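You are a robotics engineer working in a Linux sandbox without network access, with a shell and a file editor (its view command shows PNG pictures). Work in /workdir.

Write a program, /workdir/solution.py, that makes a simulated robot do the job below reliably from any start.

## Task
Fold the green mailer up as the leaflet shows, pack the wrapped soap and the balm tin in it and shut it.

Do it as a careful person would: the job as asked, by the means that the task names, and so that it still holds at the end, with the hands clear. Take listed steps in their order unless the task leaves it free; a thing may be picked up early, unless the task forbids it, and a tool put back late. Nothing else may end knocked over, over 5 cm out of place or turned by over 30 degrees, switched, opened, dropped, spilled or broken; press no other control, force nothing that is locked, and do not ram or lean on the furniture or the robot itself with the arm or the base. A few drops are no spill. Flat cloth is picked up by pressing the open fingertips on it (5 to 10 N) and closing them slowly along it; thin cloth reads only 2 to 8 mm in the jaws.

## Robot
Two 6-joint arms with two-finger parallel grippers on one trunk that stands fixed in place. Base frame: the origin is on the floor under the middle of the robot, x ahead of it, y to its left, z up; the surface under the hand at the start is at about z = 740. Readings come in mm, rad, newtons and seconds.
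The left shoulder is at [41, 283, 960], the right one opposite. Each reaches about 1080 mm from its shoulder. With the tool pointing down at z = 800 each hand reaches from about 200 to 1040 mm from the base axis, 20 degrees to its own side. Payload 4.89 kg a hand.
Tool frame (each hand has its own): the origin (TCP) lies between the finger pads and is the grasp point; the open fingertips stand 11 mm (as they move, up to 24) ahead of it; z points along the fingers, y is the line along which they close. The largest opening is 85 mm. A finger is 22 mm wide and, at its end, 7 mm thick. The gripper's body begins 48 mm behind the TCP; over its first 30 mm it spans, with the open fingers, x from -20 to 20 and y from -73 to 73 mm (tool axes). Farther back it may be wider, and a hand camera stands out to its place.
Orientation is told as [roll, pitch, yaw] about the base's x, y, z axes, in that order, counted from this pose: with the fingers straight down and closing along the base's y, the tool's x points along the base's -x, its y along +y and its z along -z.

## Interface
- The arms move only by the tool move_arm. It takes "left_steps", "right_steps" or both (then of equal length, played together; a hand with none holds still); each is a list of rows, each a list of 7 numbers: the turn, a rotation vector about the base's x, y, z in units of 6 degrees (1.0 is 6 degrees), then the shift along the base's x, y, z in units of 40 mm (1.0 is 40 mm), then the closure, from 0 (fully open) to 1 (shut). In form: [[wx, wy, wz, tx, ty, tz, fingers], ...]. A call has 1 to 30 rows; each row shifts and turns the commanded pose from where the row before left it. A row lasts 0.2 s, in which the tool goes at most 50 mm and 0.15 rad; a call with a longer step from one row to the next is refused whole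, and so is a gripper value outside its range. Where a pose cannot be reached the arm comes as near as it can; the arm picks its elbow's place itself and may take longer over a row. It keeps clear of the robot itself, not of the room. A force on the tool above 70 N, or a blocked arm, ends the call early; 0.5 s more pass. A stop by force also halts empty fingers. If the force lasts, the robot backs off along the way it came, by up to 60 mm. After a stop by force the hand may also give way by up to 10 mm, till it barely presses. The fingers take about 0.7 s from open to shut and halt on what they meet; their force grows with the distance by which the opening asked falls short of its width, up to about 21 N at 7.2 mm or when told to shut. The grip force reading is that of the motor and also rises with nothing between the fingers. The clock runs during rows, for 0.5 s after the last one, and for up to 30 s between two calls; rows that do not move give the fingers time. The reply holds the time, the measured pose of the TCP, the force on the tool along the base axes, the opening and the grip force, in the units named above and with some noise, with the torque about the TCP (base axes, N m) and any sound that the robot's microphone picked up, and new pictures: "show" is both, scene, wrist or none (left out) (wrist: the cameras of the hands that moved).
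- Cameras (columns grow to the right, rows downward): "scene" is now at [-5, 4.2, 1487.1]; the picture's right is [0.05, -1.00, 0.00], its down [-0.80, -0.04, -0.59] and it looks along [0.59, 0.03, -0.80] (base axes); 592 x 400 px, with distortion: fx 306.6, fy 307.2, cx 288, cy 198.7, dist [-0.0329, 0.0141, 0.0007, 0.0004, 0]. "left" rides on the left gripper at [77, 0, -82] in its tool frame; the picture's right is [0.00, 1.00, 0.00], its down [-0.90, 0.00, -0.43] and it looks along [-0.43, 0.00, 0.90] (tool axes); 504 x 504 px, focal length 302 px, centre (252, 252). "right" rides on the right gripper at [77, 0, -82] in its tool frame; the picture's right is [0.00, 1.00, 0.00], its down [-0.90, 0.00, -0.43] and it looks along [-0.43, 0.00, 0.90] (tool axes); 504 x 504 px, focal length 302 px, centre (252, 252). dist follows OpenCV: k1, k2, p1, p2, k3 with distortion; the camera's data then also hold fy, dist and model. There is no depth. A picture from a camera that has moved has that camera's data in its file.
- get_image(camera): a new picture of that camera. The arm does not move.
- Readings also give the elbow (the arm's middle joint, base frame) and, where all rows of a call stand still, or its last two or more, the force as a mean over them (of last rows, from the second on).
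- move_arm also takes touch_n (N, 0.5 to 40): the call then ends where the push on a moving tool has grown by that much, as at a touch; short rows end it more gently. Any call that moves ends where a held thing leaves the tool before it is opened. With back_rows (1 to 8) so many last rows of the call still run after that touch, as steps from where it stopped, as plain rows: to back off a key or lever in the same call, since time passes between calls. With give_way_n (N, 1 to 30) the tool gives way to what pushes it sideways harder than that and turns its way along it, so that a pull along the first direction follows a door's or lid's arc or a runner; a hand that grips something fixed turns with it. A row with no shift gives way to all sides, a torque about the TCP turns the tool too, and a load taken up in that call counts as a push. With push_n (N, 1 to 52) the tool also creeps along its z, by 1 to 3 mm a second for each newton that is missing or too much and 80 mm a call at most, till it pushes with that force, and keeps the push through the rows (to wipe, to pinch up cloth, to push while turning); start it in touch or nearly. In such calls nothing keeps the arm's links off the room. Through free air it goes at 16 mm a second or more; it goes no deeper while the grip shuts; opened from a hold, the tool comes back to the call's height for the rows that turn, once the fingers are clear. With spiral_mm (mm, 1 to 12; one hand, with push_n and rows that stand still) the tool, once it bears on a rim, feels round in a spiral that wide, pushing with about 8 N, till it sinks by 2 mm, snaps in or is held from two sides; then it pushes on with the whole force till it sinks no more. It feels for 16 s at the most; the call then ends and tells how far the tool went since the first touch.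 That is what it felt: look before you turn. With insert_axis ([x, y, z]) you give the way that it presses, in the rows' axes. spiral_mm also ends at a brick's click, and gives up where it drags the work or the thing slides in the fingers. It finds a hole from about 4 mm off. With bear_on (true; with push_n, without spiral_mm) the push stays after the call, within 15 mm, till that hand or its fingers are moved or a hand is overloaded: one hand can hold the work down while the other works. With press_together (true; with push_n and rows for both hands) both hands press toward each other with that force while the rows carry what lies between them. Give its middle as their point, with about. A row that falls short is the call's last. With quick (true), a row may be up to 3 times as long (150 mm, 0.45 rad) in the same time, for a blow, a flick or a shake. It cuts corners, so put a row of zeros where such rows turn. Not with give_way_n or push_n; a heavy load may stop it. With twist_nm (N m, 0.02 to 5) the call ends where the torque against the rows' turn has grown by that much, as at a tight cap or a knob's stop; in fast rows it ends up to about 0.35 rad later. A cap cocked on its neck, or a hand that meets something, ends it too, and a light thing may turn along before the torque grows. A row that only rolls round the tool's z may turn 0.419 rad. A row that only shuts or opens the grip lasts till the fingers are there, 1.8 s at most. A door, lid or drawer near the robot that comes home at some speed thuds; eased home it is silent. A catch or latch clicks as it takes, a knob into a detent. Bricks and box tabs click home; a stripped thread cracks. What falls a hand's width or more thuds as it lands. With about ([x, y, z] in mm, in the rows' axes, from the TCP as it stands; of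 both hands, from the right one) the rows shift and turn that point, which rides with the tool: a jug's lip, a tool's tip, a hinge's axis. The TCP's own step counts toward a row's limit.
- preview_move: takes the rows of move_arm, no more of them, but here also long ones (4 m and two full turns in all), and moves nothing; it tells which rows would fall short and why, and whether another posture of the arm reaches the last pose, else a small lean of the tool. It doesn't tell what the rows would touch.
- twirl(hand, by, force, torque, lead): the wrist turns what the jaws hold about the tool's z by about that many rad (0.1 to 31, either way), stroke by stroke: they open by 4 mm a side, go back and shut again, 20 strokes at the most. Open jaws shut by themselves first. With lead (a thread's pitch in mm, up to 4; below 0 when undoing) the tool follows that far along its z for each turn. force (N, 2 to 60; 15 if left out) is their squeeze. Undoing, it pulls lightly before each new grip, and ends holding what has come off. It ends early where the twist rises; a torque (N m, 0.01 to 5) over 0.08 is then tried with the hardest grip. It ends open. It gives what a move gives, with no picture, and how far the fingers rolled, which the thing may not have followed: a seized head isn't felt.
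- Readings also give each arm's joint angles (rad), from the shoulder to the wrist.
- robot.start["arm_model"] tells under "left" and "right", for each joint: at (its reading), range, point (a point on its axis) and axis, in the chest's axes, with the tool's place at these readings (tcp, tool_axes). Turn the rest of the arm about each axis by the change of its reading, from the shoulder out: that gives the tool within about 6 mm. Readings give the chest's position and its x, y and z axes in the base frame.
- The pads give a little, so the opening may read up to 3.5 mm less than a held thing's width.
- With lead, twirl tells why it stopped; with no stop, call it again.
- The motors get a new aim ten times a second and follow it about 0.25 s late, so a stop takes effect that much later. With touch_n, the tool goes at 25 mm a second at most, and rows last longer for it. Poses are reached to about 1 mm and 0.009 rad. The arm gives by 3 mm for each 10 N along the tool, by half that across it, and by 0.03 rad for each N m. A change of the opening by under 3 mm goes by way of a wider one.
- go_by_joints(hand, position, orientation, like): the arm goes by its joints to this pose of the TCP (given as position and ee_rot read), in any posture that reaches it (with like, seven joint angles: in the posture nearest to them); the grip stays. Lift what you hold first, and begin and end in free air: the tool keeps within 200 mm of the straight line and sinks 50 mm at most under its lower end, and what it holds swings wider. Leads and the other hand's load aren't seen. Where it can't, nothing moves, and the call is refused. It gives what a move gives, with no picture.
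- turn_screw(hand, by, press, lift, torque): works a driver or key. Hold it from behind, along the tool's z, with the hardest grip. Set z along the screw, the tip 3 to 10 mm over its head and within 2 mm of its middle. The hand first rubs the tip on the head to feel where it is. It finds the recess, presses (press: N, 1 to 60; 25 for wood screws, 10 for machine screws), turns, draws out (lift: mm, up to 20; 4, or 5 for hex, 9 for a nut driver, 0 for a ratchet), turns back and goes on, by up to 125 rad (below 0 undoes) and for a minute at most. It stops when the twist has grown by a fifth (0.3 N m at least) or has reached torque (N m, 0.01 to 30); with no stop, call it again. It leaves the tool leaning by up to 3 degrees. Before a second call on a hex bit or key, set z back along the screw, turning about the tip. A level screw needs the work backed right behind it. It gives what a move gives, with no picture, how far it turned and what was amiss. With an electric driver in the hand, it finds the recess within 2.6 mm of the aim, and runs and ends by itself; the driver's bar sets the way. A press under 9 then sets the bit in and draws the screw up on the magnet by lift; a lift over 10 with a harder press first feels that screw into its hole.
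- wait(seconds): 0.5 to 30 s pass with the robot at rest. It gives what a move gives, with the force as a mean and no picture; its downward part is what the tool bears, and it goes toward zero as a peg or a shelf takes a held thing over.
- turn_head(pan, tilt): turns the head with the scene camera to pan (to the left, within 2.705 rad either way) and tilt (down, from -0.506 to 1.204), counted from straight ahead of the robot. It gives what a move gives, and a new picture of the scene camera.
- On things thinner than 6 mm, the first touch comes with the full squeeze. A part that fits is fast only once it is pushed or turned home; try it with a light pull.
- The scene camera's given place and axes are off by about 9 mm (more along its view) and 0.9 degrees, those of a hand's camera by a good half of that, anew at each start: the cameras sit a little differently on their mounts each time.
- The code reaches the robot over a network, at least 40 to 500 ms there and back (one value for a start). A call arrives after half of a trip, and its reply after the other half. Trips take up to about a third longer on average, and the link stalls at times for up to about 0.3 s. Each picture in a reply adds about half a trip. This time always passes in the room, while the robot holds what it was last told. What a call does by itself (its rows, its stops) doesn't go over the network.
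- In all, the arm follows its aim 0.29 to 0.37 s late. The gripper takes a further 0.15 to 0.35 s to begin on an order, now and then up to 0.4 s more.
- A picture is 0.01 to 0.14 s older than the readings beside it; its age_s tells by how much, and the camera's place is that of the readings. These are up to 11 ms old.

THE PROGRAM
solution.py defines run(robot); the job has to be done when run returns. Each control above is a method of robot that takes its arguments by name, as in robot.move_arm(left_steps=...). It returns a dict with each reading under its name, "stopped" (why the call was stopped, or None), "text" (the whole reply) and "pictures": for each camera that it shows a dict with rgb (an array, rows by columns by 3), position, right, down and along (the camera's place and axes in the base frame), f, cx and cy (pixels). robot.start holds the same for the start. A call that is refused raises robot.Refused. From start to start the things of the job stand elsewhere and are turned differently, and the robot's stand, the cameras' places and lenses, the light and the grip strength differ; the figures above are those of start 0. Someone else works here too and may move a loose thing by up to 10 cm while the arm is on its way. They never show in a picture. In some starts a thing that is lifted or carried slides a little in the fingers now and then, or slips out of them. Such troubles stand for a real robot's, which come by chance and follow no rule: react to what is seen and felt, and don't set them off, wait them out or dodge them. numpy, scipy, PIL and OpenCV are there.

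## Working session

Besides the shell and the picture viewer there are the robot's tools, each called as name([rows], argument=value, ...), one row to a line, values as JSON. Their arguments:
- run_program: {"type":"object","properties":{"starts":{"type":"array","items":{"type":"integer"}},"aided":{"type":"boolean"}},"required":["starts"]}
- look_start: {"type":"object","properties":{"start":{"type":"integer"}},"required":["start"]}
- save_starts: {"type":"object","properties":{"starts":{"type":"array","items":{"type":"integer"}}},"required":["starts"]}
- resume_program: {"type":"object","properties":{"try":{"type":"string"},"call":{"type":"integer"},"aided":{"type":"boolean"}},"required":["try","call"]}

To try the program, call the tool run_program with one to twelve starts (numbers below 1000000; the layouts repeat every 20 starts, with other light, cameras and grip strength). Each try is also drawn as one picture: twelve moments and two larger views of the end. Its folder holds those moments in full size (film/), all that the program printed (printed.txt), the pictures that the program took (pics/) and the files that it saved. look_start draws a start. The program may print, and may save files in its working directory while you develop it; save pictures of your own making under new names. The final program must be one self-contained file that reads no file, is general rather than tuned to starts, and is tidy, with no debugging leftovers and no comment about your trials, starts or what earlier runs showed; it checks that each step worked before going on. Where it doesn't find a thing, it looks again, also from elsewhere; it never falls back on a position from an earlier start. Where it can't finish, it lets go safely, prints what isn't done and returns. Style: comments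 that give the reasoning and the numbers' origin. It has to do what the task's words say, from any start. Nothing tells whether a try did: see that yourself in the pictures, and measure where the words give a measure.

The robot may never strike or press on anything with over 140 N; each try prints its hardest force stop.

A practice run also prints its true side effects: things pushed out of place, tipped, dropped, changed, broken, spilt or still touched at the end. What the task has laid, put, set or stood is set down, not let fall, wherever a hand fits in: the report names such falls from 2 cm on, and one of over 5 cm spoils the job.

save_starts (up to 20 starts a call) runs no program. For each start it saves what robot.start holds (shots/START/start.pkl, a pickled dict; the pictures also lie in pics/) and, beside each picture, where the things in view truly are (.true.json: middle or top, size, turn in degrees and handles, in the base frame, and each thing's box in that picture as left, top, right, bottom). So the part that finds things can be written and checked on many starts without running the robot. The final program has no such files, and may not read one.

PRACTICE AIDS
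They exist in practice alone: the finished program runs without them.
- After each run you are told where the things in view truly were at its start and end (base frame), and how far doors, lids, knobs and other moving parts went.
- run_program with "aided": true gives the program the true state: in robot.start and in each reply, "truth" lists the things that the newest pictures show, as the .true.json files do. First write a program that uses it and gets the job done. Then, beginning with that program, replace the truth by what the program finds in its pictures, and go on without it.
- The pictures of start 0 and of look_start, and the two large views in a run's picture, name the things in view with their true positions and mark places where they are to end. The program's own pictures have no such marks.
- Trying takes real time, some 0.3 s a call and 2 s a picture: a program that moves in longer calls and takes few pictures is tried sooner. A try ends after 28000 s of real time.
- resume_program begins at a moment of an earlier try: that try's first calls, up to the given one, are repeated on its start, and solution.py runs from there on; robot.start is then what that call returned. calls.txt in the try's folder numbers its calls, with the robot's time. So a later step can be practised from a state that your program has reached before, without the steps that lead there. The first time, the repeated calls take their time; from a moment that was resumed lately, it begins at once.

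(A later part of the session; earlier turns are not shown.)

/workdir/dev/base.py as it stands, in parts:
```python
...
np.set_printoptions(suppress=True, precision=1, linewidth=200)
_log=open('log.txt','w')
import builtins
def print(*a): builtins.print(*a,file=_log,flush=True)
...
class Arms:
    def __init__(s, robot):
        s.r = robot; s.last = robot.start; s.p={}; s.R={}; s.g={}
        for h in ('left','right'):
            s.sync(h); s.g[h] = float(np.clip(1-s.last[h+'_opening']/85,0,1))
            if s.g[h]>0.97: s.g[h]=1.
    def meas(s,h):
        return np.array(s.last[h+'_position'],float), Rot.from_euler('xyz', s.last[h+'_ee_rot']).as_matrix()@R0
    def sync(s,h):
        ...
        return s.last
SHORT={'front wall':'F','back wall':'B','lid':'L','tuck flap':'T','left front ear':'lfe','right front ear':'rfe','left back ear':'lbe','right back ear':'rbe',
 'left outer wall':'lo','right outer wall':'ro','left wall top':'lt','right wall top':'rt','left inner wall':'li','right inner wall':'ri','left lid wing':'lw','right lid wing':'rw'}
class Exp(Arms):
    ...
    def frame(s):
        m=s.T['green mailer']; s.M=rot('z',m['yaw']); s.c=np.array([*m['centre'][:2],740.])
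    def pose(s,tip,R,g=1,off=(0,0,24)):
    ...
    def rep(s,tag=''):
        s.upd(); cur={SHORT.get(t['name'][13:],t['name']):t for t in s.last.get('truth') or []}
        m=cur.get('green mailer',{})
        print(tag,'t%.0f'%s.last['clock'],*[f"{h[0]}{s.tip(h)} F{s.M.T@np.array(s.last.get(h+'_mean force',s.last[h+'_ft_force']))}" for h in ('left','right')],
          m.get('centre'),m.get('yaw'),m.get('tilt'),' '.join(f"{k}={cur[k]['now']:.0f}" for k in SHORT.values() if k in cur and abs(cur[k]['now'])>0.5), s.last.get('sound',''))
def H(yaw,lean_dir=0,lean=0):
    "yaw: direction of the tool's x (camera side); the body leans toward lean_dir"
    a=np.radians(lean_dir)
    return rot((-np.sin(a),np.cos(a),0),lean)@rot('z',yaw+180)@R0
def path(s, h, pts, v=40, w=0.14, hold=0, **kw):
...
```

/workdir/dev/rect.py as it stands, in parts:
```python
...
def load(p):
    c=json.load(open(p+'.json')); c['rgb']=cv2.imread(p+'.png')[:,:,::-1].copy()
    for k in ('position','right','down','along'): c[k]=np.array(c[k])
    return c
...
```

```bash
cd /workdir; cat > dev/mock.py <<'EOF'
"""My own rough stand-in for the robot, built from measurements: for clearances and code errors only."""
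import numpy as np, mujoco, cv2, time
from scipy.spatial.transform import Rotation as Rot
from scipy.spatial import ConvexHull
R0=np.diag([-1.,1,-1]); T=1.5
def mir(P,s,t=1): return [(x*s,y*t) for x,y in P]
def rect(a,b,c,d): return [(a,c),(b,c),(b,d),(a,d)]
EAR=[(88.9,58.3),(136,58.3),(140,62.3),(140,104),(115,117.8),(88.9,118.5)]
WING=[(83,122),(92,123),(103,128),(120,142),(139,168),(139,205),(83,225)]
PAN={'F':('base',(0,-56),(-1,0,0),rect(-88.4,88.4,-119,-56.5),177),'B':('base',(0,56),(1,0,0),rect(-88.4,88.4,56.5,119.7),177),
     'L':('B',(0,120.2),(1,0,0),rect(-82.5,82.5,120.7,229.5),165),
     'T':('L',(0,229.5),(1,0,0),[(-78,230),(78,230),(78,270),(72,283),(59,288.5),(-59,288.5),(-72,283),(-78,270)],156)}
NAMES={'F':'front wall','B':'back wall','L':'lid','T':'tuck flap'}
for n,s,nn in (('l',-1,'left'),('r',1,'right')):
    ax=(0,-s,0)
    PAN[n+'fe']=('F',(88.4*s,-88),ax,mir(EAR,s,-1),60); PAN[n+'be']=('B',(88.4*s,88),ax,mir(EAR,s),60)
    PAN[n+'o']=('base',(90.7*s,0),ax,mir(rect(91.2,154.7,-57,57),s),112)
    PAN[n+'t']=(n+'o',(154.7*s,0),ax,mir(rect(154.9,159.5,-54.2,54.2),s),108)
    PAN[n+'i']=(n+'t',(159.7*s,0),ax,mir([(159.9,-54.2),(221.7,-51),(221.7,51),(159.9,54.2)],s),108)
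    PAN[n+'w']=('L',(82.5*s,174),ax,mir(WING,s),103)
    for k,v in dict(fe='front ear',be='back ear',o='outer wall',t='wall top',i='inner wall',w='lid wing').items(): NAMES[n+k]=nn+' '+v
def f(v,k=1e-3): return ' '.join('%g'%(x*k) for x in np.ravel(v))
def xml(m,soap,tin,edge):
    assets=''
    def body(n):
        nonlocal assets
        par,piv,ax,poly,L=PAN[n]; pp=(0,0) if par=='base' else PAN[par][1]
        V=[(x-piv[0],y-piv[1],z) for x,y in poly for z in (-T/2,T/2)]
        assets+=f'<mesh name="{n}" vertex="{f(V)}"/>'
        return f'<body name="{n}" pos="{f((piv[0]-pp[0],piv[1]-pp[1],0))}"><joint name="{n}" axis="{f(ax,1)}" stiffness="{L*3.6e-4}" damping="{L*1.5e-5}" armature="3e-5" frictionloss="{L*1.5e-5}" range="-90 178"/><geom name="{n}" class="card" type="mesh" mesh="{n}"/>'+''.join(body(c) for c in PAN if PAN[c][0]==n)+'</body>'
    card=f'<body name="base" pos="{f((m[0],m[1],740+T/2))}" euler="0 0 {m[2]}"><joint name="base" type="free" armature="1e-4"/><geom name="base" class="card" type="box" size="{f((90.7,56,T/2))}"/>'+''.join(body(c) for c in PAN if PAN[c][0]=='base')+'</body>'
    hands=act=eq=''
    for h in 'LR':
        fing=''
        for i,s in enumerate((1,-1)):
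            n=f'{h}{i}'
            fing+=f'''<body gravcomp="1" pos="{f((0,12.7*s,-83))}"><joint name="{n}" axis="{-s} 0 0" armature="0.003" damping="0.3"/><geom name="{h}_knuckle{i}" class="hand" type="box" size="{f((19.5,5,27))}" pos="{f((0,0,28))}"/>
             <body gravcomp="1" pos="{f((0,0,57.15))}"><joint name="{n}b" axis="{s} 0 0" armature="0.003"/>
              <geom name="{h}_pad{i}" class="hand" type="box" size="{f((11,3.5,20))}" pos="{f((0,-3.33*s,30.15))}" friction="0.9" priority="2" condim="4"/>
              <geom name="{h}_fol{i}" class="hand" type="box" size="{f((8,3.3,20))}" pos="{f((0,3.5*s,23))}"/>
              <geom name="{h}_fol2{i}" class="hand" type="box" size="{f((14,12,6))}" pos="{f((0,8*s,0))}"/></body></body>
             <body gravcomp="1" pos="{f((0,0,0))}"><joint name="{n}c" type="slide" axis="0 {s} 0" armature="1"/><geom name="{h}_link{i}" class="hand" type="capsule" size="0.009" fromto="{f((0,22*s,-30,0,34*s,-44))}"/></body>
             <geom name="{h}_link2{i}" class="hand" type="capsule" size="0.011" fromto="{f((0,42*s,-55,0,57*s,-73))}"/>'''
            eq+=f'<joint joint1="{n}b" joint2="{n}" solref="0.004 1" solimp="0.99 0.999 0.001"/><joint joint1="{n}c" joint2="{n}" polycoef="0.0055 0.054 0 0 0"/>'
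        eq+=f'<joint joint1="{h}0" joint2="{h}1" solref="0.02 1"/>'
        act+=f'<position name="{h}" joint="{h}0" kp="35" kv="1.5" forcerange="-2.4 2.4"/>'
        hands+=f'''<body name="{h}" gravcomp="1" pos="0.5 {0.3 if h=='L' else -0.3} 1.0" quat="0 0 1 0"><joint name="{h}" type="free"/><inertial pos="0 0 0" mass="12" diaginertia=".15 .15 .15"/>
          <geom name="{h}_palm" class="hand" type="box" size="{f((20,38,25))}" pos="{f((0,0,-78))}"/>
          <geom name="{h}_body" class="hand" type="cylinder" size="{f((39,90))}" pos="{f((0,0,-190))}"/>
          <geom name="{h}_box" class="hand" type="box" size="{f((13,18,26))}" pos="{f((-46,0,-110))}"/>
          <geom name="{h}_cam" class="hand" type="box" size="{f((13,15,16))}" pos="{f((85,0,-100))}" euler="0 -25 0"/>{fing}</body>'''
    return f'''<mujoco><option timestep="0.001" integrator="implicitfast" cone="elliptic" impratio="10"><flag multiccd="enable"/></option>
    <default><geom solref="0.003 1" solimp="0.98 0.999 0.0005"/><default class="card"><geom density="300" friction="0.3" contype="1" conaffinity="1" rgba=".23 .40 .25 1"/></default>
    <default class="hand"><geom friction="0.5" contype="0" conaffinity="1" density="800" rgba=".13 .12 .1 1"/></default></default><asset>{assets}</asset>
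    <worldbody><geom name="table" type="box" size=".36 .68 .02" pos="{f((edge+360,0,720))}" friction="0.3" rgba=".45 .28 .16 1"/>{card}{hands}
    <body name="soap" pos="{f((soap[0],soap[1],750))}" euler="0 0 {soap[2]}"><freejoint/><geom name="soap" type="box" size=".0375 .024 .01" mass=".08" friction=".4" rgba=".75 .6 .2 1"/></body>
    <body name="tin" pos="{f((tin[0],tin[1],749))}"><freejoint/><geom name="tin" type="cylinder" size=".026 .009" mass=".04" friction=".4" rgba=".7 .66 .58 1"/></body>
    </worldbody><equality>{eq}</equality><actuator>{act}</actuator></mujoco>'''
def arm_points(h,p,R):
    s=1 if h=='left' else -1; z=R[:,2]; W=p-242*z; d=W[:2]-[60,420*s]
    a=np.arctan2(d[1],d[0])+s*np.arcsin(min(1,134/np.linalg.norm(d))); r=np.array([np.cos(a),np.sin(a),0]); l=np.array([-r[1],r[0],0])
    ax=np.cross(z,l); sing=np.linalg.norm(ax); ax/=sing; w2=W-100*ax; w1=w2+127*s*l; sh=np.array([60,420*s,960.])
    u,v=(w1-sh)@r,(w1-sh)[2]; D=np.hypot(u,v); c=np.clip((425**2+D*D-392**2)/(2*425*D),-1,1); e=np.arctan2(v,u)+np.arccos(c)
    el=sh+425*(np.cos(e)*r+[0,0,np.sin(e)]); q6=np.degrees(np.arctan2(np.cross(-ax,R[:,0])@-z,-ax@R[:,0]))
    return dict(caps=[(W-45*z,p-110*z,42,'tool'),(w2-45*ax,W,42,'w2'),(w1+45*s*l,w2,42,'w1'),(el-7*s*l,w1,40,'fore'),(sh-138*s*l,el-138*s*l,58,'upper')],reach=D,q6=q6,sing=sing)
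def segd(a,b,c,d):
    t=np.linspace(0,1,12)[:,None]; return np.linalg.norm((a+(b-a)*t)[:,None]-(c+(d-c)*t)[None],axis=2).min()
class Refused(Exception): pass
class Mock:
    Refused=Refused
    def __init__(s,m=(522,-26,-90),soap=(431,300,-143),tin=(432,-361),edge=300,render=False):
        s.m=mujoco.MjModel.from_xml_string(xml(m,soap,tin,edge)); s.d=mujoco.MjData(s.m); s.render=render
        s.H={'left':'L','right':'R'}; s.cmd={}; s.g={}; s.film=[]; s.touch={}; s.near={}; s.sound=None; s.locked=set()
        for h,n in s.H.items():
            for i in '01':
                for b in ('','b'): s.d.joint(n+i+b).qpos=0.696
                s.d.joint(n+i+'c').qpos=0.043
            s.g[h]=0
        mujoco.mj_forward(s.m,s.d)
        for h in s.H: s.cmd[h]=s.pose(h)
        s.aim=dict(s.cmd); s.gaim=dict(s.g); s.F={h:np.zeros(3) for h in s.H}
        s.q=np.array([s.m.joint(n).qposadr[0] for n in PAN]); s.rng=np.random.default_rng(0)
        for n in 'LR':
            a=s.m.joint(n).dofadr[0]; s.m.dof_damping[a:a+3]=350; s.m.dof_damping[a+3:a+6]=4
        s.names=[s.m.geom(i).name for i in range(s.m.ngeom)]; s.shape=[s.hull(i) for i in range(s.m.ngeom)]
        s.hg={n:[i for i,k in enumerate(s.names) if k.startswith(n+'_')] for n in 'LR'}
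        s.step(0.2); s.start=s.reply(None,'both',list(s.H))
    def pose(s,h):
        b=s.d.body(s.H[h]); return b.xpos*1000,b.xmat.reshape(3,3).copy()
    def step(s,dur,goal={}):
        n=max(1,round(dur/0.01)); a=dict(s.aim); Rs={h:Rot.from_rotvec(np.outer(np.arange(1,n+1)/n,Rot.from_matrix(g[1]@a[h][1].T).as_rotvec())).as_matrix()@a[h][1] for h,g in goal.items()}
        for k in range(n):
            for h,nm in s.H.items():
                if h in goal: s.aim[h]=(a[h][0]+(goal[h][0]-a[h][0])*(k+1)/n,Rs[h][k])
                p,R=s.pose(h); F=R@((R.T@(s.aim[h][0]-p))*[2.2,3,3.3]); E=s.aim[h][1]@R.T
                b=s.d.body(nm); b.xfrc_applied[:3]=F; b.xfrc_applied[3:]=16*np.array([E[2,1]-E[1,2],E[0,2]-E[2,0],E[1,0]-E[0,1]])
                s.F[h]=-F+350*s.d.joint(nm).qvel[:3]
                s.gaim[h]+=np.clip(s.g[h]-s.gaim[h],-0.014,0.014)
                s.d.actuator(nm).ctrl=np.arcsin((85*(1-s.gaim[h])-(7.2 if s.gaim[h]>0.995 else 0))/114.3-0.1028)
            th=s.d.qpos[s.q]; r=s.m.qpos_spring[s.q]; over=np.abs(th-r)-0.157; sg=np.sign(th-r)
            r=r+sg*(np.maximum(0,over-0.9*abs(r))*0.3+np.maximum(0,over-0.587*abs(r))*0.63*0.01/1.9); s.m.qpos_spring[s.q]=r
            for c in 'lr':
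                if c not in s.locked and abs(s.ang(c+'t')-90)<25 and abs(s.ang(c+'o')-90)<8 and s.ang(c+'t')+s.ang(c+'i')>177: s.locked.add(c); s.sound='click'
                if c in s.locked:
                    for j in 'oti': s.m.joint(c+j).stiffness=1.5; s.m.qpos_spring[s.m.joint(c+j).qposadr]=np.pi/2
            mujoco.mj_step(s.m,s.d,10)
        s.watch()
    def cf(s,h):
        F=np.zeros(3); w=np.zeros(6); G=s.hg[s.H[h]]
        for i,(a,b) in enumerate(s.d.contact.geom):
            if a in G or b in G:
                mujoco.mj_contactForce(s.m,s.d,i,w); F+=(1 if b in G else -1)*(w[:3]@s.d.contact.frame[i].reshape(3,3))
        return F
    def watch(s):
        w=np.zeros(6)
        for i,(a,b) in enumerate(s.d.contact.geom):
            a,b=s.names[a],s.names[b]
            if 'table' in (a,b) and '_' not in a+b: continue
            mujoco.mj_contactForce(s.m,s.d,i,w)
            if w[0]>0.05:
                k='-'.join(sorted((a.rstrip('01'),b.rstrip('01')),key=lambda x:'_' not in x)); s.touch[k]=max(s.touch.get(k,0),w[0])
        A={h:arm_points(h,*s.pose(h)) for h in s.H}
        def near(k,v): s.near[k]=min(s.near.get(k,1e9),v)
        for h,a in A.items():
            if a['reach']>790: near(h+' reach',817-a['reach'])
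            if abs(a['q6'])>160: near(h+' q6',175-abs(a['q6']))
            if a['sing']<0.3: near(h+' sing',a['sing']*57)
            for c in a['caps']:
                if min(c[0][2],c[1][2])-c[2]<760: near(h+c[3]+'-table',min(c[0][2],c[1][2])-c[2]-740)
                g=s.d.body('T'); e=[g.xpos*1000+g.xmat.reshape(3,3)@[x,59,0] for x in (-70,70)]; d=segd(c[0],c[1],*e)-c[2]
                if d<10 and c[3]!='tool': near(h+c[3]+'-flap',d)
        for c in A['left']['caps'][:3]:
            for e in A['right']['caps'][:3]:
                d=segd(c[0],c[1],e[0],e[1])-c[2]-e[2]
                if d<30: near(c[3]+'/'+e[3],d)
        if np.linalg.norm(s.pose('left')[0]-s.pose('right')[0])<260:
            d,a,b=min((mujoco.mj_geomDistance(s.m,s.d,a,b,0.03,None),a,b) for a in s.hg['L'] for b in s.hg['R'])
            if d<0.02: near(s.names[a]+'/'+s.names[b],d*1000)
    def ang(s,n): return float(np.degrees(s.d.joint(n).qpos[0]))
    def hull(s,i):
        t,z=s.m.geom_type[i],s.m.geom_size[i]*1000; a=np.linspace(0,2*np.pi,16,endpoint=False)
        if t==7: k=s.m.geom_dataid[i]; V=s.m.mesh_vert[s.m.mesh_vertadr[k]:][:s.m.mesh_vertnum[k]]*1000.
        elif t==6: V=np.array([[x,y,w] for x in (-1,1) for y in (-1,1) for w in (-1,1)])*z
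        else: V=np.array([[z[0]*np.cos(x),z[0]*np.sin(x),w*(z[1]+(z[0]*.7 if t==3 else 0))] for x in (a if t==5 else a[::2]) for w in (-1,1)])
        V=V.astype(float); faces=[]
        for e in np.unique(np.round(ConvexHull(V).equations,3),axis=0):
            P=V[V@e[:3]>(V@e[:3]).max()-0.3]
            if len(P)<3: continue
            c=P.mean(0); u=P[0]-c; faces.append((P[np.argsort(np.arctan2((P-c)@np.cross(e[:3],u),(P-c)@u))],e[:3]))
        return faces
    def draw(s,pos,axes,fl,w,h,edges=False):
        im=np.full((h,w,3),(120,110,90),np.uint8); Z=np.zeros((h,w),np.float32)
        for i,faces in enumerate(s.shape):
            R=axes@s.d.geom_xmat[i].reshape(3,3); p=axes@(s.d.geom_xpos[i]*1000-pos)
            if s.names[i].endswith('cam') and np.linalg.norm(p)<40: continue
            for P,n in faces:
                P=P@R.T+p; n=R@n; d=P[0]@n
                if d>=0 or P[:,2].max()<10: continue
                if P[:,2].min()<10:
                    Q=[]
                    for a,b in zip(P,np.roll(P,-1,0)):
                        if a[2]>=10: Q.append(a)
                        if (a[2]>=10)!=(b[2]>=10): Q.append(a+(b-a)*(10-a[2])/(b[2]-a[2]))
                    P=np.array(Q)
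                uv=P[:,:2]/P[:,2:]*fl+[w/2-.5,h/2-.5]; x0,y0=np.clip(np.floor(uv.min(0)),0,[w,h]).astype(int); x1,y1=np.clip(np.ceil(uv.max(0))+1,0,[w,h]).astype(int)
                if x1<=x0 or y1<=y0: continue
                X=np.arange(x0,x1,dtype=np.float32)[None]; Y=np.arange(y0,y1,dtype=np.float32)[:,None]; dm=np.full((y1-y0,x1-x0),1e9,np.float32)
                for a,b in zip(uv,np.roll(uv,-1,0)):
                    e=(b-a)/(np.linalg.norm(b-a)+1e-9); dm=np.minimum(dm,(X-a[0])*e[1]-(Y-a[1])*e[0])
                iz=(n[0]*(X+.5-w/2)/fl+n[1]*(Y+.5-h/2)/fl+n[2])/d; k=(dm>=0)&(iz>Z[y0:y1,x0:x1]); Z[y0:y1,x0:x1][k]=iz[k]
                col=s.m.geom_rgba[i,:3]*255*(0.75+0.3*(axes.T@n)@[-.3,.3,.9])*(1.5 if edges else 1); im[y0:y1,x0:x1][k]=np.clip(col,0,255)
                if edges: im[y0:y1,x0:x1][k&(dm<0.7)]=0
        return im
    def snap(s,tag,eye=(-260,-300,260),fl=520):
        c=s.d.body('base').xpos*1000+[0,0,60]; z=-np.array(eye,float); z/=np.linalg.norm(z); x=np.cross(z,[0,0,1]); x/=np.linalg.norm(x)
        im=s.draw(c+eye,np.array([x,np.cross(z,x),z]),fl,400,330,True); cv2.putText(im,str(tag),(3,14),0,.5,(255,255,0)); s.film.append(im)
    def save(s,path,cols=4):
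        F=s.film+[s.film[0]*0]*(-len(s.film)%cols); cv2.imwrite(path,np.vstack([np.hstack(F[i:i+cols]) for i in range(0,len(F),cols)])[:,:,::-1])
    def picture(s,c):
        if c=='scene': pos=np.array([-5,4,1487.]); A=np.array([[0,-1,0],[-.8,0,-.6],[.6,0,-.8]]); fl,w,h=300,592,400
        else:
            p,R=s.pose(c); pos=p+R@[77,0,-82]; A=np.array([[0,1,0],[-.9025,0,-.4307],[-.4307,0,.9025]])@R.T; fl,w,h=301.9,504,504
        return dict(rgb=s.draw(pos+A.T@[2,-3,2],Rot.from_rotvec([.005,-.006,.004]).as_matrix()@A,fl,w,h) if s.render else None,position=pos,right=A[0],down=A[1],along=A[2],f=fl,cx=w/2,cy=h/2,age_s=.05)
    def reply(s,stopped,show,hands):
        r=dict(stopped=stopped,clock=s.d.time,text='sound: '+s.sound if s.sound else '',pictures={})
        if s.sound: r['sound']=s.sound; s.sound=None
        for h,n in s.H.items():
            p,R=s.pose(h); r[h+'_position']=list(p); r[h+'_ee_rot']=list(Rot.from_matrix(R@R0).as_euler('xyz')); r[h+'_ft_force']=r[h+'_mean force']=list(s.cf(h))
            r[h+'_opening']=max(0,sum((np.sin(s.d.joint(n+i).qpos[0])+.1028)*57.15 for i in '01')); r[h+'_moment']=[0,0,0]; r[h+'_finger_force']=0
        for c in {'both':['scene']+hands,'scene':['scene'],'wrist':hands}.get(show,[]): r['pictures'][c]=s.picture(c)
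        def th(b,n):
            b=s.d.body(b); return dict(name=n,centre=list(np.round(b.xpos*1000,1).tolist()),yaw=round(float(np.degrees(np.arctan2(b.xmat[3],b.xmat[0]))),1),tilt=round(float(np.degrees(np.arccos(min(1,b.xmat[8]))))))
        r['truth']=[th('base','green mailer'),th('soap','wrapped soap'),th('tin','balm tin')]+[dict(name='green mailer '+NAMES[n],now=s.ang(n)) for n in PAN]
        return r
    def move_arm(s,left_steps=None,right_steps=None,show=None,touch_n=None,**kw):
        rows={h:np.array(v,float) for h,v in (('left',left_steps),('right',right_steps)) if v is not None}; stopped=None
        for v in rows.values():
            if not 1<=len(v)<=30 or len({len(x) for x in rows.values()})>1 or np.linalg.norm(v[:,:3],axis=1).max()*np.radians(6)>.15 or np.linalg.norm(v[:,3:6],axis=1).max()>1.25 or v[:,6].min()<0 or v[:,6].max()>1: raise Refused('bad rows')
        F0={h:s.cf(h) for h in rows}
        for i in range(len(v)):
            a=dict(s.cmd); n=max(1,int(max(np.linalg.norm(v[i,3:6])*40 for v in rows.values())/0.4)) if touch_n else 1
            for k in range(1,n+1):
                for h,v in rows.items(): s.cmd[h]=(a[h][0]+v[i,3:6]*40*k/n,Rot.from_rotvec(v[i,:3]*np.radians(6)*k/n).as_matrix()@a[h][1]); s.g[h]=v[i,6]
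                s.step(max(0.2/n,0.02),{h:s.cmd[h] for h in rows})
                if any(np.linalg.norm(s.cf(h)-F0[h])>(touch_n or 999) or np.linalg.norm(s.F[h])>140 or np.linalg.norm(s.cf(h))>70 for h in rows):
                    stopped='the force on the tool changed by as much as was asked' if touch_n else 'force'
                    for h in s.H: s.cmd[h]=s.aim[h]=s.pose(h)
                    break
            if stopped: break
        s.step(0.8); return s.reply(stopped,show,list(rows))
    def wait(s,seconds): s.step(seconds+.3); return s.reply(None,None,[])
    def get_image(s,camera): s.step(.3); r=s.reply(None,None,[]); r['pictures'][camera]=s.picture(camera); return r
    def turn_head(s,pan,tilt): return s.get_image('scene')
EOF
cat > dev/p1_core.py <<'EOF'
import numpy as np
import cv2
from scipy.spatial.transform import Rotation

HANDS = {-1: 'left', 1: 'right'}
DOWN = np.diag([-1.0, 1.0, -1.0])     # the tool's axes with the fingers straight down


class Failed(Exception):
    """A step that could not be done."""


def turned(degrees):
    return Rotation.from_euler('z', degrees, degrees=True).as_matrix()


def pose(x, y, z, turn=0.0, lean=(0.0, 0.0), gap=0.0):
    return np.array([x, y, z, turn, lean[0], lean[1], gap], float)


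def mirrored(poses, side):
    return [p * [side, 1, 1, side, side, 1, 1] for p in poses]


def tool_axes(p):
    tilt = Rotation.from_rotvec([-p[5], p[4], 0.0], degrees=True).as_matrix()
    return tilt @ turned(p[3]) @ DOWN


def finger_reach(gap):
    swing = np.arcsin(gap / 114.3 - 0.1028)
    return 24.0 + 57.15 * (np.cos(swing) - 0.9947)


def tcp(p):
    return p[:3] - tool_axes(p)[:, 2] * finger_reach(p[6])


class Frame:
    def __init__(self, x, y, z, yaw):
        self.origin = np.array([x, y, z], float)
        self.yaw = (yaw + 270.0) % 360.0 - 270.0
        self.axes = turned(yaw)

    def to_base(self, points):
        return np.asarray(points, float) @ self.axes.T + self.origin

    def from_base(self, points):
        return (np.asarray(points, float) - self.origin) @ self.axes

    def pose_to_base(self, p):
        return np.r_[self.to_base(p[:3]), p[3] + self.yaw + 90.0, self.axes[:2, :2] @ p[4:6], p[6]]

    def pose_from_base(self, p):
        return np.r_[self.from_base(p[:3]), p[3] - self.yaw - 90.0, p[4:6] @ self.axes[:2, :2], p[6]]


class Arms:
    def __init__(self, robot):
        self.robot = robot
        self.reply = robot.start
        self.aim = {side: self.measured(side) for side in HANDS}
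        for p in self.aim.values():
            p[6] = 0.0 if p[6] < 3 else min(p[6], 85.0)

    def measured(self, side):
        hand = HANDS[side]
        axes = Rotation.from_euler('xyz', self.reply[hand + '_ee_rot']).as_matrix() @ DOWN
        back = -axes[:, 2]
        lean = back[:2] / max(np.hypot(*back[:2]), 1e-9) * np.degrees(np.arccos(np.clip(back[2], -1, 1)))
        rest = tool_axes(pose(0, 0, 0, 0, lean)).T @ axes
        gap = self.reply[hand + '_opening']
        tip = np.array(self.reply[hand + '_position']) - back * finger_reach(gap)
        return pose(*tip, -np.degrees(np.arctan2(rest[1, 0], rest[0, 0])), lean, gap)

    def force(self, side):
        hand = HANDS[side]
        return np.array(self.reply.get(hand + '_mean force', self.reply[hand + '_ft_force']))

    def move(self, paths, step=40.0, rest=0, **options):
        tracks = {side: self.track(self.aim[side], poses, step) for side, poses in paths.items()}
        count = max(map(len, tracks.values())) + rest
        for track in tracks.values():
            track += [track[-1]] * (count - len(track))
        show = options.pop('show', None)
        for first in range(0, count, 30):
            rows = {HANDS[side] + '_steps': [self.row(side, p) for p in track[first:first + 30]]
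                    for side, track in tracks.items()}
            if show and first + 30 >= count:
                options['show'] = show
            self.reply = self.robot.move_arm(**rows, **options)
            if self.reply['stopped']:
                for side in HANDS:
                    self.aim[side] = np.r_[self.measured(side)[:6], self.aim[side][6]]
                return False
        return True

    @staticmethod
    def track(start, poses, step):
        track = []
        for goal in poses:
            angle = abs(goal[3] - start[3]) + np.linalg.norm(goal[4:6] - start[4:6])
            way = max(np.linalg.norm(goal[:3] - start[:3]) / step, np.linalg.norm(tcp(goal) - tcp(start)) / 44.0)
            count = int(np.ceil(max(way, angle / 8.2, 1.0)))
            track += [start + (goal - start) * k / count for k in range(1, count + 1)]
            start = goal
        return track

    def row(self, side, goal):
        last, self.aim[side] = self.aim[side], goal
        turn = Rotation.from_matrix(tool_axes(goal) @ tool_axes(last).T).as_rotvec(degrees=True)
        return [*map(float, turn / 6.0), *map(float, (tcp(goal) - tcp(last)) / 40.0),
                float(np.clip(1.0 - goal[6] / 85.0, 0.0, 1.0))]

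    def wait(self, seconds):
        self.reply = self.robot.wait(seconds=seconds)
EOF
cat > dev/dbg.py <<'EOF'

# ---- debugging aids
np.set_printoptions(suppress=True, precision=1, linewidth=200)
SHORT={'front wall':'F','back wall':'B','lid':'L','tuck flap':'T','left front ear':'lfe','right front ear':'rfe','left back ear':'lbe','right back ear':'rbe',
 'left outer wall':'lo','left wall top':'lt','left inner wall':'li','right outer wall':'ro','right wall top':'rt','right inner wall':'ri','left lid wing':'lw','right lid wing':'rw'}
_log=open('log.txt','w')
def log(*a): print(*a,file=_log,flush=True)
def truth(r): return {SHORT.get(t['name'][13:],t['name']):t for t in r.get('truth') or []}
class Counted:
    def __init__(s,robot): s.r=robot; s.n=0; s.seen={}; s.sounds=[]
    def __getattr__(s,k):
        if k.startswith('__') or k=='r': raise AttributeError(k)
        v=getattr(s.r,k)
        if k not in ('move_arm','wait','get_image','turn_head','go_by_joints','preview_move'): return v
        def call(**kw):
            r=v(**kw); s.n+=1
            if r.get('stopped') and 'as much as was asked' not in r['stopped']: log('  !!STOP',s.n,r['stopped'][:150])
            for l in r['text'].split('\n'):
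                if not l.startswith(('left_','right_','left j','right j','chest','head','clock','stopped')) and l.strip(): log('  ##',s.n,l[:160])
            return r
        return call
def dbg(job,tag,snap=True):
    A=job.arms; r=A.reply; c=A.robot; T=truth(r); m=T.get('green mailer'); f=job.box
    ii=lambda v:','.join('%.0f'%x for x in v).replace('-0,','0,')
    ch={k:T[k]['now'] for k in SHORT.values() if k in T and abs(T[k]['now']-c.seen.get(k,0))>0.9}; c.seen.update(ch)
    s=f"#{c.n} t{r['clock']:.0f} {tag}: "+' '.join(f"{HANDS[h][0].upper()}f[{ii(A.force(h)@f.axes)}]" for h in HANDS if np.linalg.norm(A.force(h))>1.2)
    if m: s+=f" box[{ii(f.from_base(m['centre']))};{(m['yaw']-f.yaw+180)%360-180:.0f},{m['tilt']}]"
    s+=' '+' '.join(f'{k}={v:.0f}' for k,v in ch.items())
    if hasattr(c.r,'snap'):
        M=c.r; s+='  | '+' '.join(f'{k}:{v:.0f}' for k,v in M.touch.items())+' '+' '.join(f'!{k}:{v:.0f}' for k,v in sorted(M.near.items(),key=lambda x:x[1])[:3]); M.touch={}; M.near={}
        if snap: M.snap(tag,eye=getattr(M,'eye',(-260,-300,260)))
    log(s)
EOF
cat > dev/local.py <<'EOF'
"""usage: local.py from_state to_state step step ...   (steps are python expressions on job)"""
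import sys,pickle,os,time
os.chdir('/workdir/dev'); sys.path.insert(0,'.')
import mock
src=''.join(open(f).read() for f in ('p1_core.py','dbg.py','steps.py')).replace("open('log.txt','w')","__import__('sys').stdout")
exec(src)
a,b=sys.argv[1:3]; t=time.time()
if a=='-': job=Job(Counted(mock.Mock()))
else: job=pickle.load(open(f'/tmp/st_{a}.pkl','rb'))
M=job.arms.robot.r; M.film=[]
try:
    for e in sys.argv[3:]: exec(e)
finally:
    if M.film: M.film=M.film[-16:]; M.save('/tmp/a.png')
M.film=[]; pickle.dump(job,open(f'/tmp/st_{b}.pkl','wb')); print('real %.0f s'%(time.time()-t))
EOF
cat > dev/steps.py <<'EOF'

LEFT, RIGHT = -1, 1
CARD = 1.5
TIP = np.array([[x, y, 0] for x in (-11, 11) for y in (-7, 7)] + [[x, y, -7] for x in (-8, 8) for y in (-13.5, 13.5)], float)


def sin(degrees):
    return np.sin(np.radians(degrees))


def cos(degrees):
    return np.cos(np.radians(degrees))


def standoff(normal, turn, lean):
    axes = tool_axes(pose(0, 0, 0, turn + 90.0, lean))
    return -np.min(TIP @ axes.T @ normal)


def touching(point, normal, turn=0.0, lean=(0, 0)):
    normal = np.array(normal, float)
    return pose(*(np.array(point, float) + normal * standoff(normal, turn, lean)), turn, lean)


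def raised(p, by):
    return p + pose(0, 0, by)


class Job:
    def __init__(self, robot):
        self.arms = Arms(robot)
        self.locate()

    def locate(self):
        m = truth(self.arms.reply).get('green mailer')
        if m:
            self.box = Frame(*m['centre'][:2], 740.0, m['yaw'])

    def at(self, side):
        return self.box.pose_from_base(self.arms.aim[side])

    def both(self, paths, step=40.0, **options):
        return self.arms.move({side: [self.box.pose_to_base(p) for p in poses] for side, poses in paths.items()}, step, **options)

    def go(self, side, poses, step=40.0, **options):
        return self.both({side: poses}, step, **options)

    def press_pose(self, x, y, turn, lean):
        return touching((x, y, CARD), (0, 0, 1), turn, lean)

    def lift_edge(self, side, crease, out, width, turn, holder, angle=55):
        """crease: point; out: unit direction of the panel"""
        crease, out = np.array(crease, float), np.array(out, float)
        lean = -2.0 * out

        def at(reach, z):
            return pose(*(crease + out * (reach + 11.0)), z + 0.4, turn, lean)
        self.both({side: [at(width + 8, 25)], -side: [raised(holder, 15)]})
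        self.both({side: [at(width + 8, 0)], -side: [raised(holder, -10)]}, 8)
        self.go(side, [at(width - 3.5, 0)], 4, rest=2)
        dbg(self, 'edge')
        self.go(side, [at((width - 3.5) * cos(a), (width - 2) * sin(a)) for a in range(5, angle + 1, 10)], 14)
        dbg(self, 'lifted')
        self.go(side, [at((width + 8) * cos(angle - 6), (width + 8) * sin(angle - 6)), at(width + 8, width * sin(angle - 15))])

    def fold_front(self, over=137):
        self.lift_edge(RIGHT, (30, -56), (0, -1), 63, 0, self.press_pose(0, 35, -90, (-25, 22)))

        def on_wall(a, lean=-25):
            return touching((30, -56 - 50 * cos(a) - 0.75 * sin(a), 0.75 + 50 * sin(a) - 0.75 * cos(a)), (0, -sin(a), -cos(a)), 0, (0, lean))
        self.go(RIGHT, [pose(30, -136, 9, 0, (0, -30)), pose(30, -118, 9, 0, (0, -30)), pose(30, -92, 32, 0, (0, -30)), pose(30, -66, 42, 0, (0, -30)), on_wall(115, -35), on_wall(over, -35)], 15)
        self.arms.wait(4)
        dbg(self, 'front over')
        self.go(RIGHT, [on_wall(115, -35), pose(30, -75, 50, 0, (0, -30)), pose(40, -110, 80, 0, (0, -20))], 30)
        dbg(self, 'front free')

    def fold_back(self, over=137):
        holder = self.press_pose(-20, 120, 0, (-18, -18))
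        self.both({LEFT: [raised(self.at(LEFT), 40), raised(holder, 30)], RIGHT: [pose(180, -80, 100), pose(150, 300, 60, 150), pose(20, 310, 40, 180)]})
        self.lift_edge(RIGHT, (20, 229.5), (0, 1), 59, 180, holder)
EOF
python3 dev/local.py - a "job.fold_front()"
```

```text
Traceback (most recent call last):
  File "/workdir/dev/local.py", line 8, in <module>
    if a=='-': job=Job(Counted(mock.Mock()))
                               ~~~~~~~~~^^
  File "/workdir/dev/mock.py", line 72, in __init__
    s.m=mujoco.MjModel.from_xml_string(xml(m,soap,tin,edge)); s.d=mujoco.MjData(s.m); s.render=render
        ~~~~~~~~~~~~~~~~~~~~~~~~~~~~~~^^^^^^^^^^^^^^^^^^^^^^
ValueError: XML Error: Error: repeated name 'L' in body
Element 'body', line 4
```

```bash
cd /workdir; sed -i "s/in 'LR'/in 'lr'/g; s/h=='L'/h=='l'/; s/{'left':'L','right':'R'}/{'left':'l','right':'r'}/; s/s.hg\['L'\]/s.hg['l']/; s/s.hg\['R'\]/s.hg['r']/" dev/mock.py
python3 - <<'EOF'
s=open('dev/steps.py').read()
s=s[:s.index('    def fold_back')]
s+='''    def fold_back(self, over=137):
        holder = self.press_pose(-10, 100, -90, (-20, -15))
        self.both({LEFT: [raised(self.at(LEFT), 25), raised(holder, 25)], RIGHT: [pose(200, -80, 100), pose(200, 300, 60), pose(20, 310, 40)]})
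        self.lift_edge(RIGHT, (20, 229.5), (0, 1), 59, 0, holder)
        holder = self.press_pose(-140, 20, -90, (-30, 0))
        self.both({LEFT: [raised(self.at(LEFT), 20), raised(holder, 15)], RIGHT: [pose(0, 308, 30, 90, (0, 25))]})
        self.both({LEFT: [raised(holder, -10)], RIGHT: [pose(0, 302, 6, 90, (0, 25))]}, 8)
        self.go(RIGHT, [pose(0, 284, 6, 90, (0, 25)), pose(0, 255, 30, 90, (0, 30))], 12)
        dbg(self, 'under')
        self.go(RIGHT, [pose(-10, 228, 95, 90, (0, 45)), pose(-20, 185, 140, 90, (0, 55))], 20)
        dbg(self, 'raise1')
        self.go(RIGHT, [pose(-20, 140, 130, 90, (0, 55)), pose(-20, 100, 80, 90, (0, 55))], 20)
        dbg(self, 'raise2')

        def on_wall(a, lean):
            return touching((-20, 56 + 50 * cos(a) + 0.75 * sin(a), 0.75 + 50 * sin(a) - 0.75 * cos(a)), (0, sin(a), -cos(a)), 90, (0, lean))
        self.go(RIGHT, [on_wall(75, 55), on_wall(95, 45), on_wall(115, 35), on_wall(over, 25)], 15)
        self.arms.wait(4)
        dbg(self, 'back over')
        self.go(RIGHT, [on_wall(115, 35), on_wall(90, 45), pose(20, 130, 60, 90, (0, 45)), pose(200, 150, 70, 90, (30, 20))], 30)
        dbg(self, 'back free')

    def fold_ears(self, side, over=142):
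        holder = mirrored([self.press_pose(-45, -5, 0, (-25, -5))], side)[0]
        now = self.at(-side)
        self.go(-side, [raised(now, 20), raised(holder, 15)])
        self.go(-side, [raised(holder, -8)], 8)
        for end in (1, -1):
            def on_ear(a, lean, z=12, r=38):
                normal = (sin(a), end * cos(a), 0)
                return touching((88.4 + r * cos(a) + 0.75 * sin(a), end * (56 - r * sin(a) + 0.75 * cos(a)), z), normal, 0, lean)
            self.go(side, mirrored([pose(170, end * 95, 40, 0, (45, 0)), pose(128, end * 90, 20, 0, (45, 0))], side))
            self.go(side, mirrored([on_ear(0, (45, 0), 18), on_ear(30, (45, 0), 15), on_ear(60, (45, -10)), on_ear(90, (40, -20)), on_ear(115, (30, -20 if end > 0 else -5)), on_ear(over, (20, -20 if end > 0 else 0))], side), 15)
            self.arms.wait(3)
            dbg(self, 'ear over')
            self.go(side, mirrored([on_ear(115, (30, -20 if end > 0 else -5)), pose(105, 0, 12, 0, (35, -15)), pose(160, 0, 30, 0, (45, -5))], side), 30)
            dbg(self, 'ear free')

    def roll_side(self, side):
        holder = mirrored([self.press_pose(-45, -5, 0, (-30, -3))], side)[0]
        self.lift_edge(side, (157.2 * side, 0), (side, 0), 64.5, 90 * side, holder)

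        def go(poses, step=15, **options):
            self.go(side, mirrored(poses, side), step, **options)
        go([pose(240, 0, 30, 0, (25, 0)), pose(236, 0, 6, 0, (30, 0))], 40)
        dbg(self, 'free')
        go([pose(217, 0, 6, 0, (30, 0)), pose(185, 0, 30, 0, (45, 0)), pose(150, 0, 50, 0, (50, 0))], 12)
        dbg(self, 'under')
        go([pose(120, 0, 50, 0, (45, -5)), pose(102, 0, 50, 0, (35, -8))], 12)
        dbg(self, 'upright')

    def roll_over(self, side):
        def go(poses, step=15, **options):
            self.go(side, mirrored(poses, side), step, **options)
        go([pose(100, 0, 85, 0, (35, -8)), pose(78, 0, 85, 0, (25, -8)), pose(62, 0, 72, 0, (10, -5))])
        dbg(self, 'ploughed')
        go([pose(78, 0, 72, 0, (0, -5), 40)], 6, rest=2)
        dbg(self, 'astride')
        go([pose(76, 0, 48, 0, (0, -5), 34)], 6, rest=1)
        dbg(self, 'down1')
        go([pose(81, 0, 37, 0, (0, -5), 22)], 4, rest=1)
        dbg(self, 'down2')
        go([pose(85, 0, 31, 0, (0, -5), 13)], 3, rest=1)
        dbg(self, 'down3')
        go([pose(88.2, 0, 29, 0, (0, -5), 0)], 2, rest=4)
        dbg(self, 'pinched')
        go([pose(88.2, 0, 29, 0, (0, -5), 30)], 2, rest=2)
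        dbg(self, 'opened')
'''
open('dev/steps.py','w').write(s)
EOF
python3 dev/local.py - a "job.fold_front()" "job.fold_back()" "job.fold_ears(RIGHT)"
```

```text
#3 t8 edge: Lf[-1,1,25] Rf[0,-7,0] box[0,0,1;0,0]   | l_pad-base:18 r_pad-F:4 
#4 t10 lifted: Lf[-1,1,25] Rf[0,-4,5] box[0,0,1;0,0] F=55  | l_pad-base:18 r_pad-F:2 
#7 t19 front over: Lf[0,1,25] box[0,0,1;0,0] F=136  | l_pad-base:18 r_pad-F:1 
#8 t21 front free: Lf[0,0,25] box[0,0,1;0,0] F=79  | l_pad-base:17 r_pad-F:0 
#12 t30 edge: Lf[-1,-1,28] Rf[1,7,0] box[0,0,1;0,0] lbe=2  | l_pad-B:22 r_pad-T:4 
#13 t32 lifted: Lf[-1,-1,27] Rf[1,5,7] box[0,0,1;0,0] T=55  | l_pad-B:23 r_pad-T:2 
#17 t40 under: Lf[-3,0,31] box[0,0,1;0,0] B=2 L=11 T=36 lbe=-0 lt=2 li=-2  | l_pad-B:22 l_pad-lo:9 r_fol-T:1 !right reach:-54
#18 t43 raise1: Lf[-4,0,31] box[0,0,1;0,0] B=19 L=35 T=34  | r_fol-T:0 l_pad-lo:9 r_pad-T:0 !right reach:-86
#19 t45 raise2: Lf[-3,-1,25] Rf[1,7,10] box[-1,-3,1;-1,0] B=-0 L=54 T=130 lbe=3  | r_pad-T:1 l_pad-lo:9 r_fol-T:2 r_link2-L:12 !right reach:-79
  !!STOP 20 force
#21 t52 back over:  box[-30,-55,1;-16,0] L=26 T=80 lbe=-0 lt=0 li=-0  | r_link2-L:66 r_fol-T:2 l_pad-lo:22 r_link2-T:10 !right reach:7
#22 t56 back free:  box[-29,-53,1;-16,0]   | l_pad-lo:0 r_link2-T:0 
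#27 t71 ear over: Lf[-2,-2,20] box[-44,-62,1;-13,0] rw=-2  | l_pad-base:29 r_pad-rw:11 r_fol-rw:12 
#28 t73 ear free: Lf[-2,-1,20] box[-44,-62,1;-13,0]   | l_pad-base:14 
#31 t81 ear over: Lf[-1,0,20] box[-44,-62,1;-13,0]   | l_pad-base:14 
#32 t83 ear free: Lf[0,0,20] box[-44,-62,1;-13,0]   | l_pad-base:14 
real 21 s
```

```bash
cd /workdir; cat > dev/sub.py <<'EOF'
"""replace (or append) the methods given on stdin in a file: sub.py file"""
import sys,re
path=sys.argv[1]; s=open(path).read(); new=sys.stdin.read()
for m in re.finditer(r'(?ms)^    def (\w+)\(.*?(?=^    def |\Z)',new):
    body=m.group(0).rstrip()+'\n\n'
    o=re.search(r'(?ms)^    def %s\(.*?(?=^    def |^    @|^    # |^\S|\Z)'%m.group(1),s)
    s=s[:o.start()]+body+s[o.end():] if o else s.rstrip()+'\n\n'+body
open(path,'w').write(s)
EOF
python3 dev/sub.py dev/steps.py <<'EOF'
    def fold_back(self, over=137):
        holder = self.press_pose(15, 100, -90, (-25, -15))
        self.both({LEFT: [raised(self.at(LEFT), 25), raised(holder, 25)], RIGHT: [pose(200, -80, 100), pose(200, 290, 60), pose(45, 308, 40)]})
        self.lift_edge(RIGHT, (45, 229.5), (0, 1), 59, 0, holder)
        holder = self.press_pose(-140, 10, -90, (-30, 0))
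        self.both({LEFT: [raised(self.at(LEFT), 20), raised(holder, 15)], RIGHT: [pose(60, 308, 25, 0, (10, 20))]})
        self.both({LEFT: [raised(holder, -10)], RIGHT: [pose(50, 304, 8, 0, (10, 20))]}, 8)
        self.go(RIGHT, [pose(50, 288, 9, 0, (10, 20)), pose(50, 265, 25, 0, (20, 25))], 12)
        dbg(self, 'under')
        self.go(RIGHT, [pose(55, 232, 55, 0, (35, 30)), pose(60, 190, 80, 0, (45, 30))], 20)
        dbg(self, 'raise1')
        self.go(RIGHT, [pose(65, 140, 85, 0, (48, 30)), pose(70, 100, 70, 0, (48, 30))], 20)
        dbg(self, 'raise2')

        def on_wall(a, x, lean):
            return touching((x, 56 + 50 * cos(a) + 0.75 * sin(a), 0.75 + 50 * sin(a) - 0.75 * cos(a)), (0, sin(a), -cos(a)), 0, lean)
        self.go(RIGHT, [on_wall(75, 70, (48, 30)), on_wall(95, 70, (45, 25)), on_wall(115, 60, (30, 20)), on_wall(over, 50, (15, 15))], 15)
        self.arms.wait(4)
        dbg(self, 'back over')
        self.go(RIGHT, [on_wall(115, 60, (30, 20)), on_wall(90, 70, (45, 25)), pose(100, 125, 50, 0, (45, 25)), pose(190, 125, 50, 0, (45, 5))], 30)
        dbg(self, 'back free')
EOF
python3 dev/local.py - a "job.fold_front()" >/dev/null;  python3 dev/local.py a b "job.fold_back()" "job.fold_ears(RIGHT)" "job.roll_side(RIGHT)" "job.roll_over(RIGHT)"
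```

```text
#12 t30 edge: Lf[-1,-1,26] Rf[1,7,0] box[0,0,1;0,0] lbe=1 rbe=1  | l_pad-B:21 r_pad-T:4 
#13 t32 lifted: Lf[-1,-1,26] Rf[0,3,3] box[0,0,1;0,0] T=55 lbe=0  | l_pad-B:21 r_pad-T:2 
#17 t38 under: Lf[4,0,18] box[0,0,1;-0,0] T=53 rbe=0 lt=2 li=-2  | l_pad-B:21 l_pad-lo:8 r_pad-T:1 !right reach:10
#18 t40 raise1: Lf[0,-1,28] Rf[-1,1,1] box[0,-4,1;-2,0] L=37 T=106  | l_pad-lo:8 r_pad-T:2 
#19 t42 raise2: Lf[-3,-2,30] box[-1,-11,1;-4,0] L=9 T=72  | r_pad-T:9 l_pad-lo:8 
#21 t49 back over: Lf[-1,-1,28] box[-1,-11,1;-4,0]   | l_pad-lo:8 
#22 t52 back free: Lf[-1,-1,31] box[-1,-11,1;-4,0]   | l_pad-lo:9 
#27 t65 ear over: Lf[0,0,19] box[-1,-11,1;-4,0] lt=-1 li=-0  | l_pad-base:15 
#28 t66 ear free: Lf[0,0,19] box[-1,-11,1;-4,0]   | l_pad-base:13 
#31 t75 ear over: Lf[-3,1,19] box[-5,-10,1;-5,0] F=83 rfe=117  | l_pad-base:20 r_pad-rfe:16 r_fol-rfe:0 
#32 t77 ear free: Lf[-2,1,19] box[-5,-10,1;-5,0] F=79 rfe=67  | l_pad-base:14 r_fol-rfe:0 r_pad-rfe:1 
#35 t85 edge: Lf[-1,0,24] Rf[2,0,0] box[-5,-10,1;-5,0]   | l_pad-base:17 r_pad-ri:2 
#36 t87 lifted: Lf[-1,0,24] box[-5,-10,1;-5,0] rt=1 ri=2  | l_pad-base:16 r_pad-ri:1 
#38 t92 free: Lf[0,0,24] box[-5,-10,1;-5,0]   | l_pad-base:16 
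#39 t95 under: Lf[0,0,24] box[-5,-10,1;-5,0]   | l_pad-base:16 
#40 t96 upright: Lf[0,0,24] box[-5,-10,1;-5,0]   | l_pad-base:16 
#41 t99 ploughed: Lf[0,0,24] box[-5,-10,1;-5,0]   | l_pad-base:16 
#42 t100 astride: Lf[0,0,24] box[-5,-10,1;-5,0]   | l_pad-base:16 
#43 t102 down1: Lf[0,0,24] box[-5,-10,1;-5,0]   | l_pad-base:16 
#44 t104 down2: Lf[0,0,24] box[-5,-11,1;-5,0]   | l_pad-base:16 
#45 t106 down3: Lf[0,0,24] box[-5,-11,1;-5,0]   | l_pad-base:16 
#46 t108 pinched: Lf[0,0,24] box[-5,-11,1;-5,0]   | l_pad-base:16 
#47 t109 opened: Lf[0,0,24] box[-5,-11,1;-5,0]   | l_pad-base:16 
real 26 s
```

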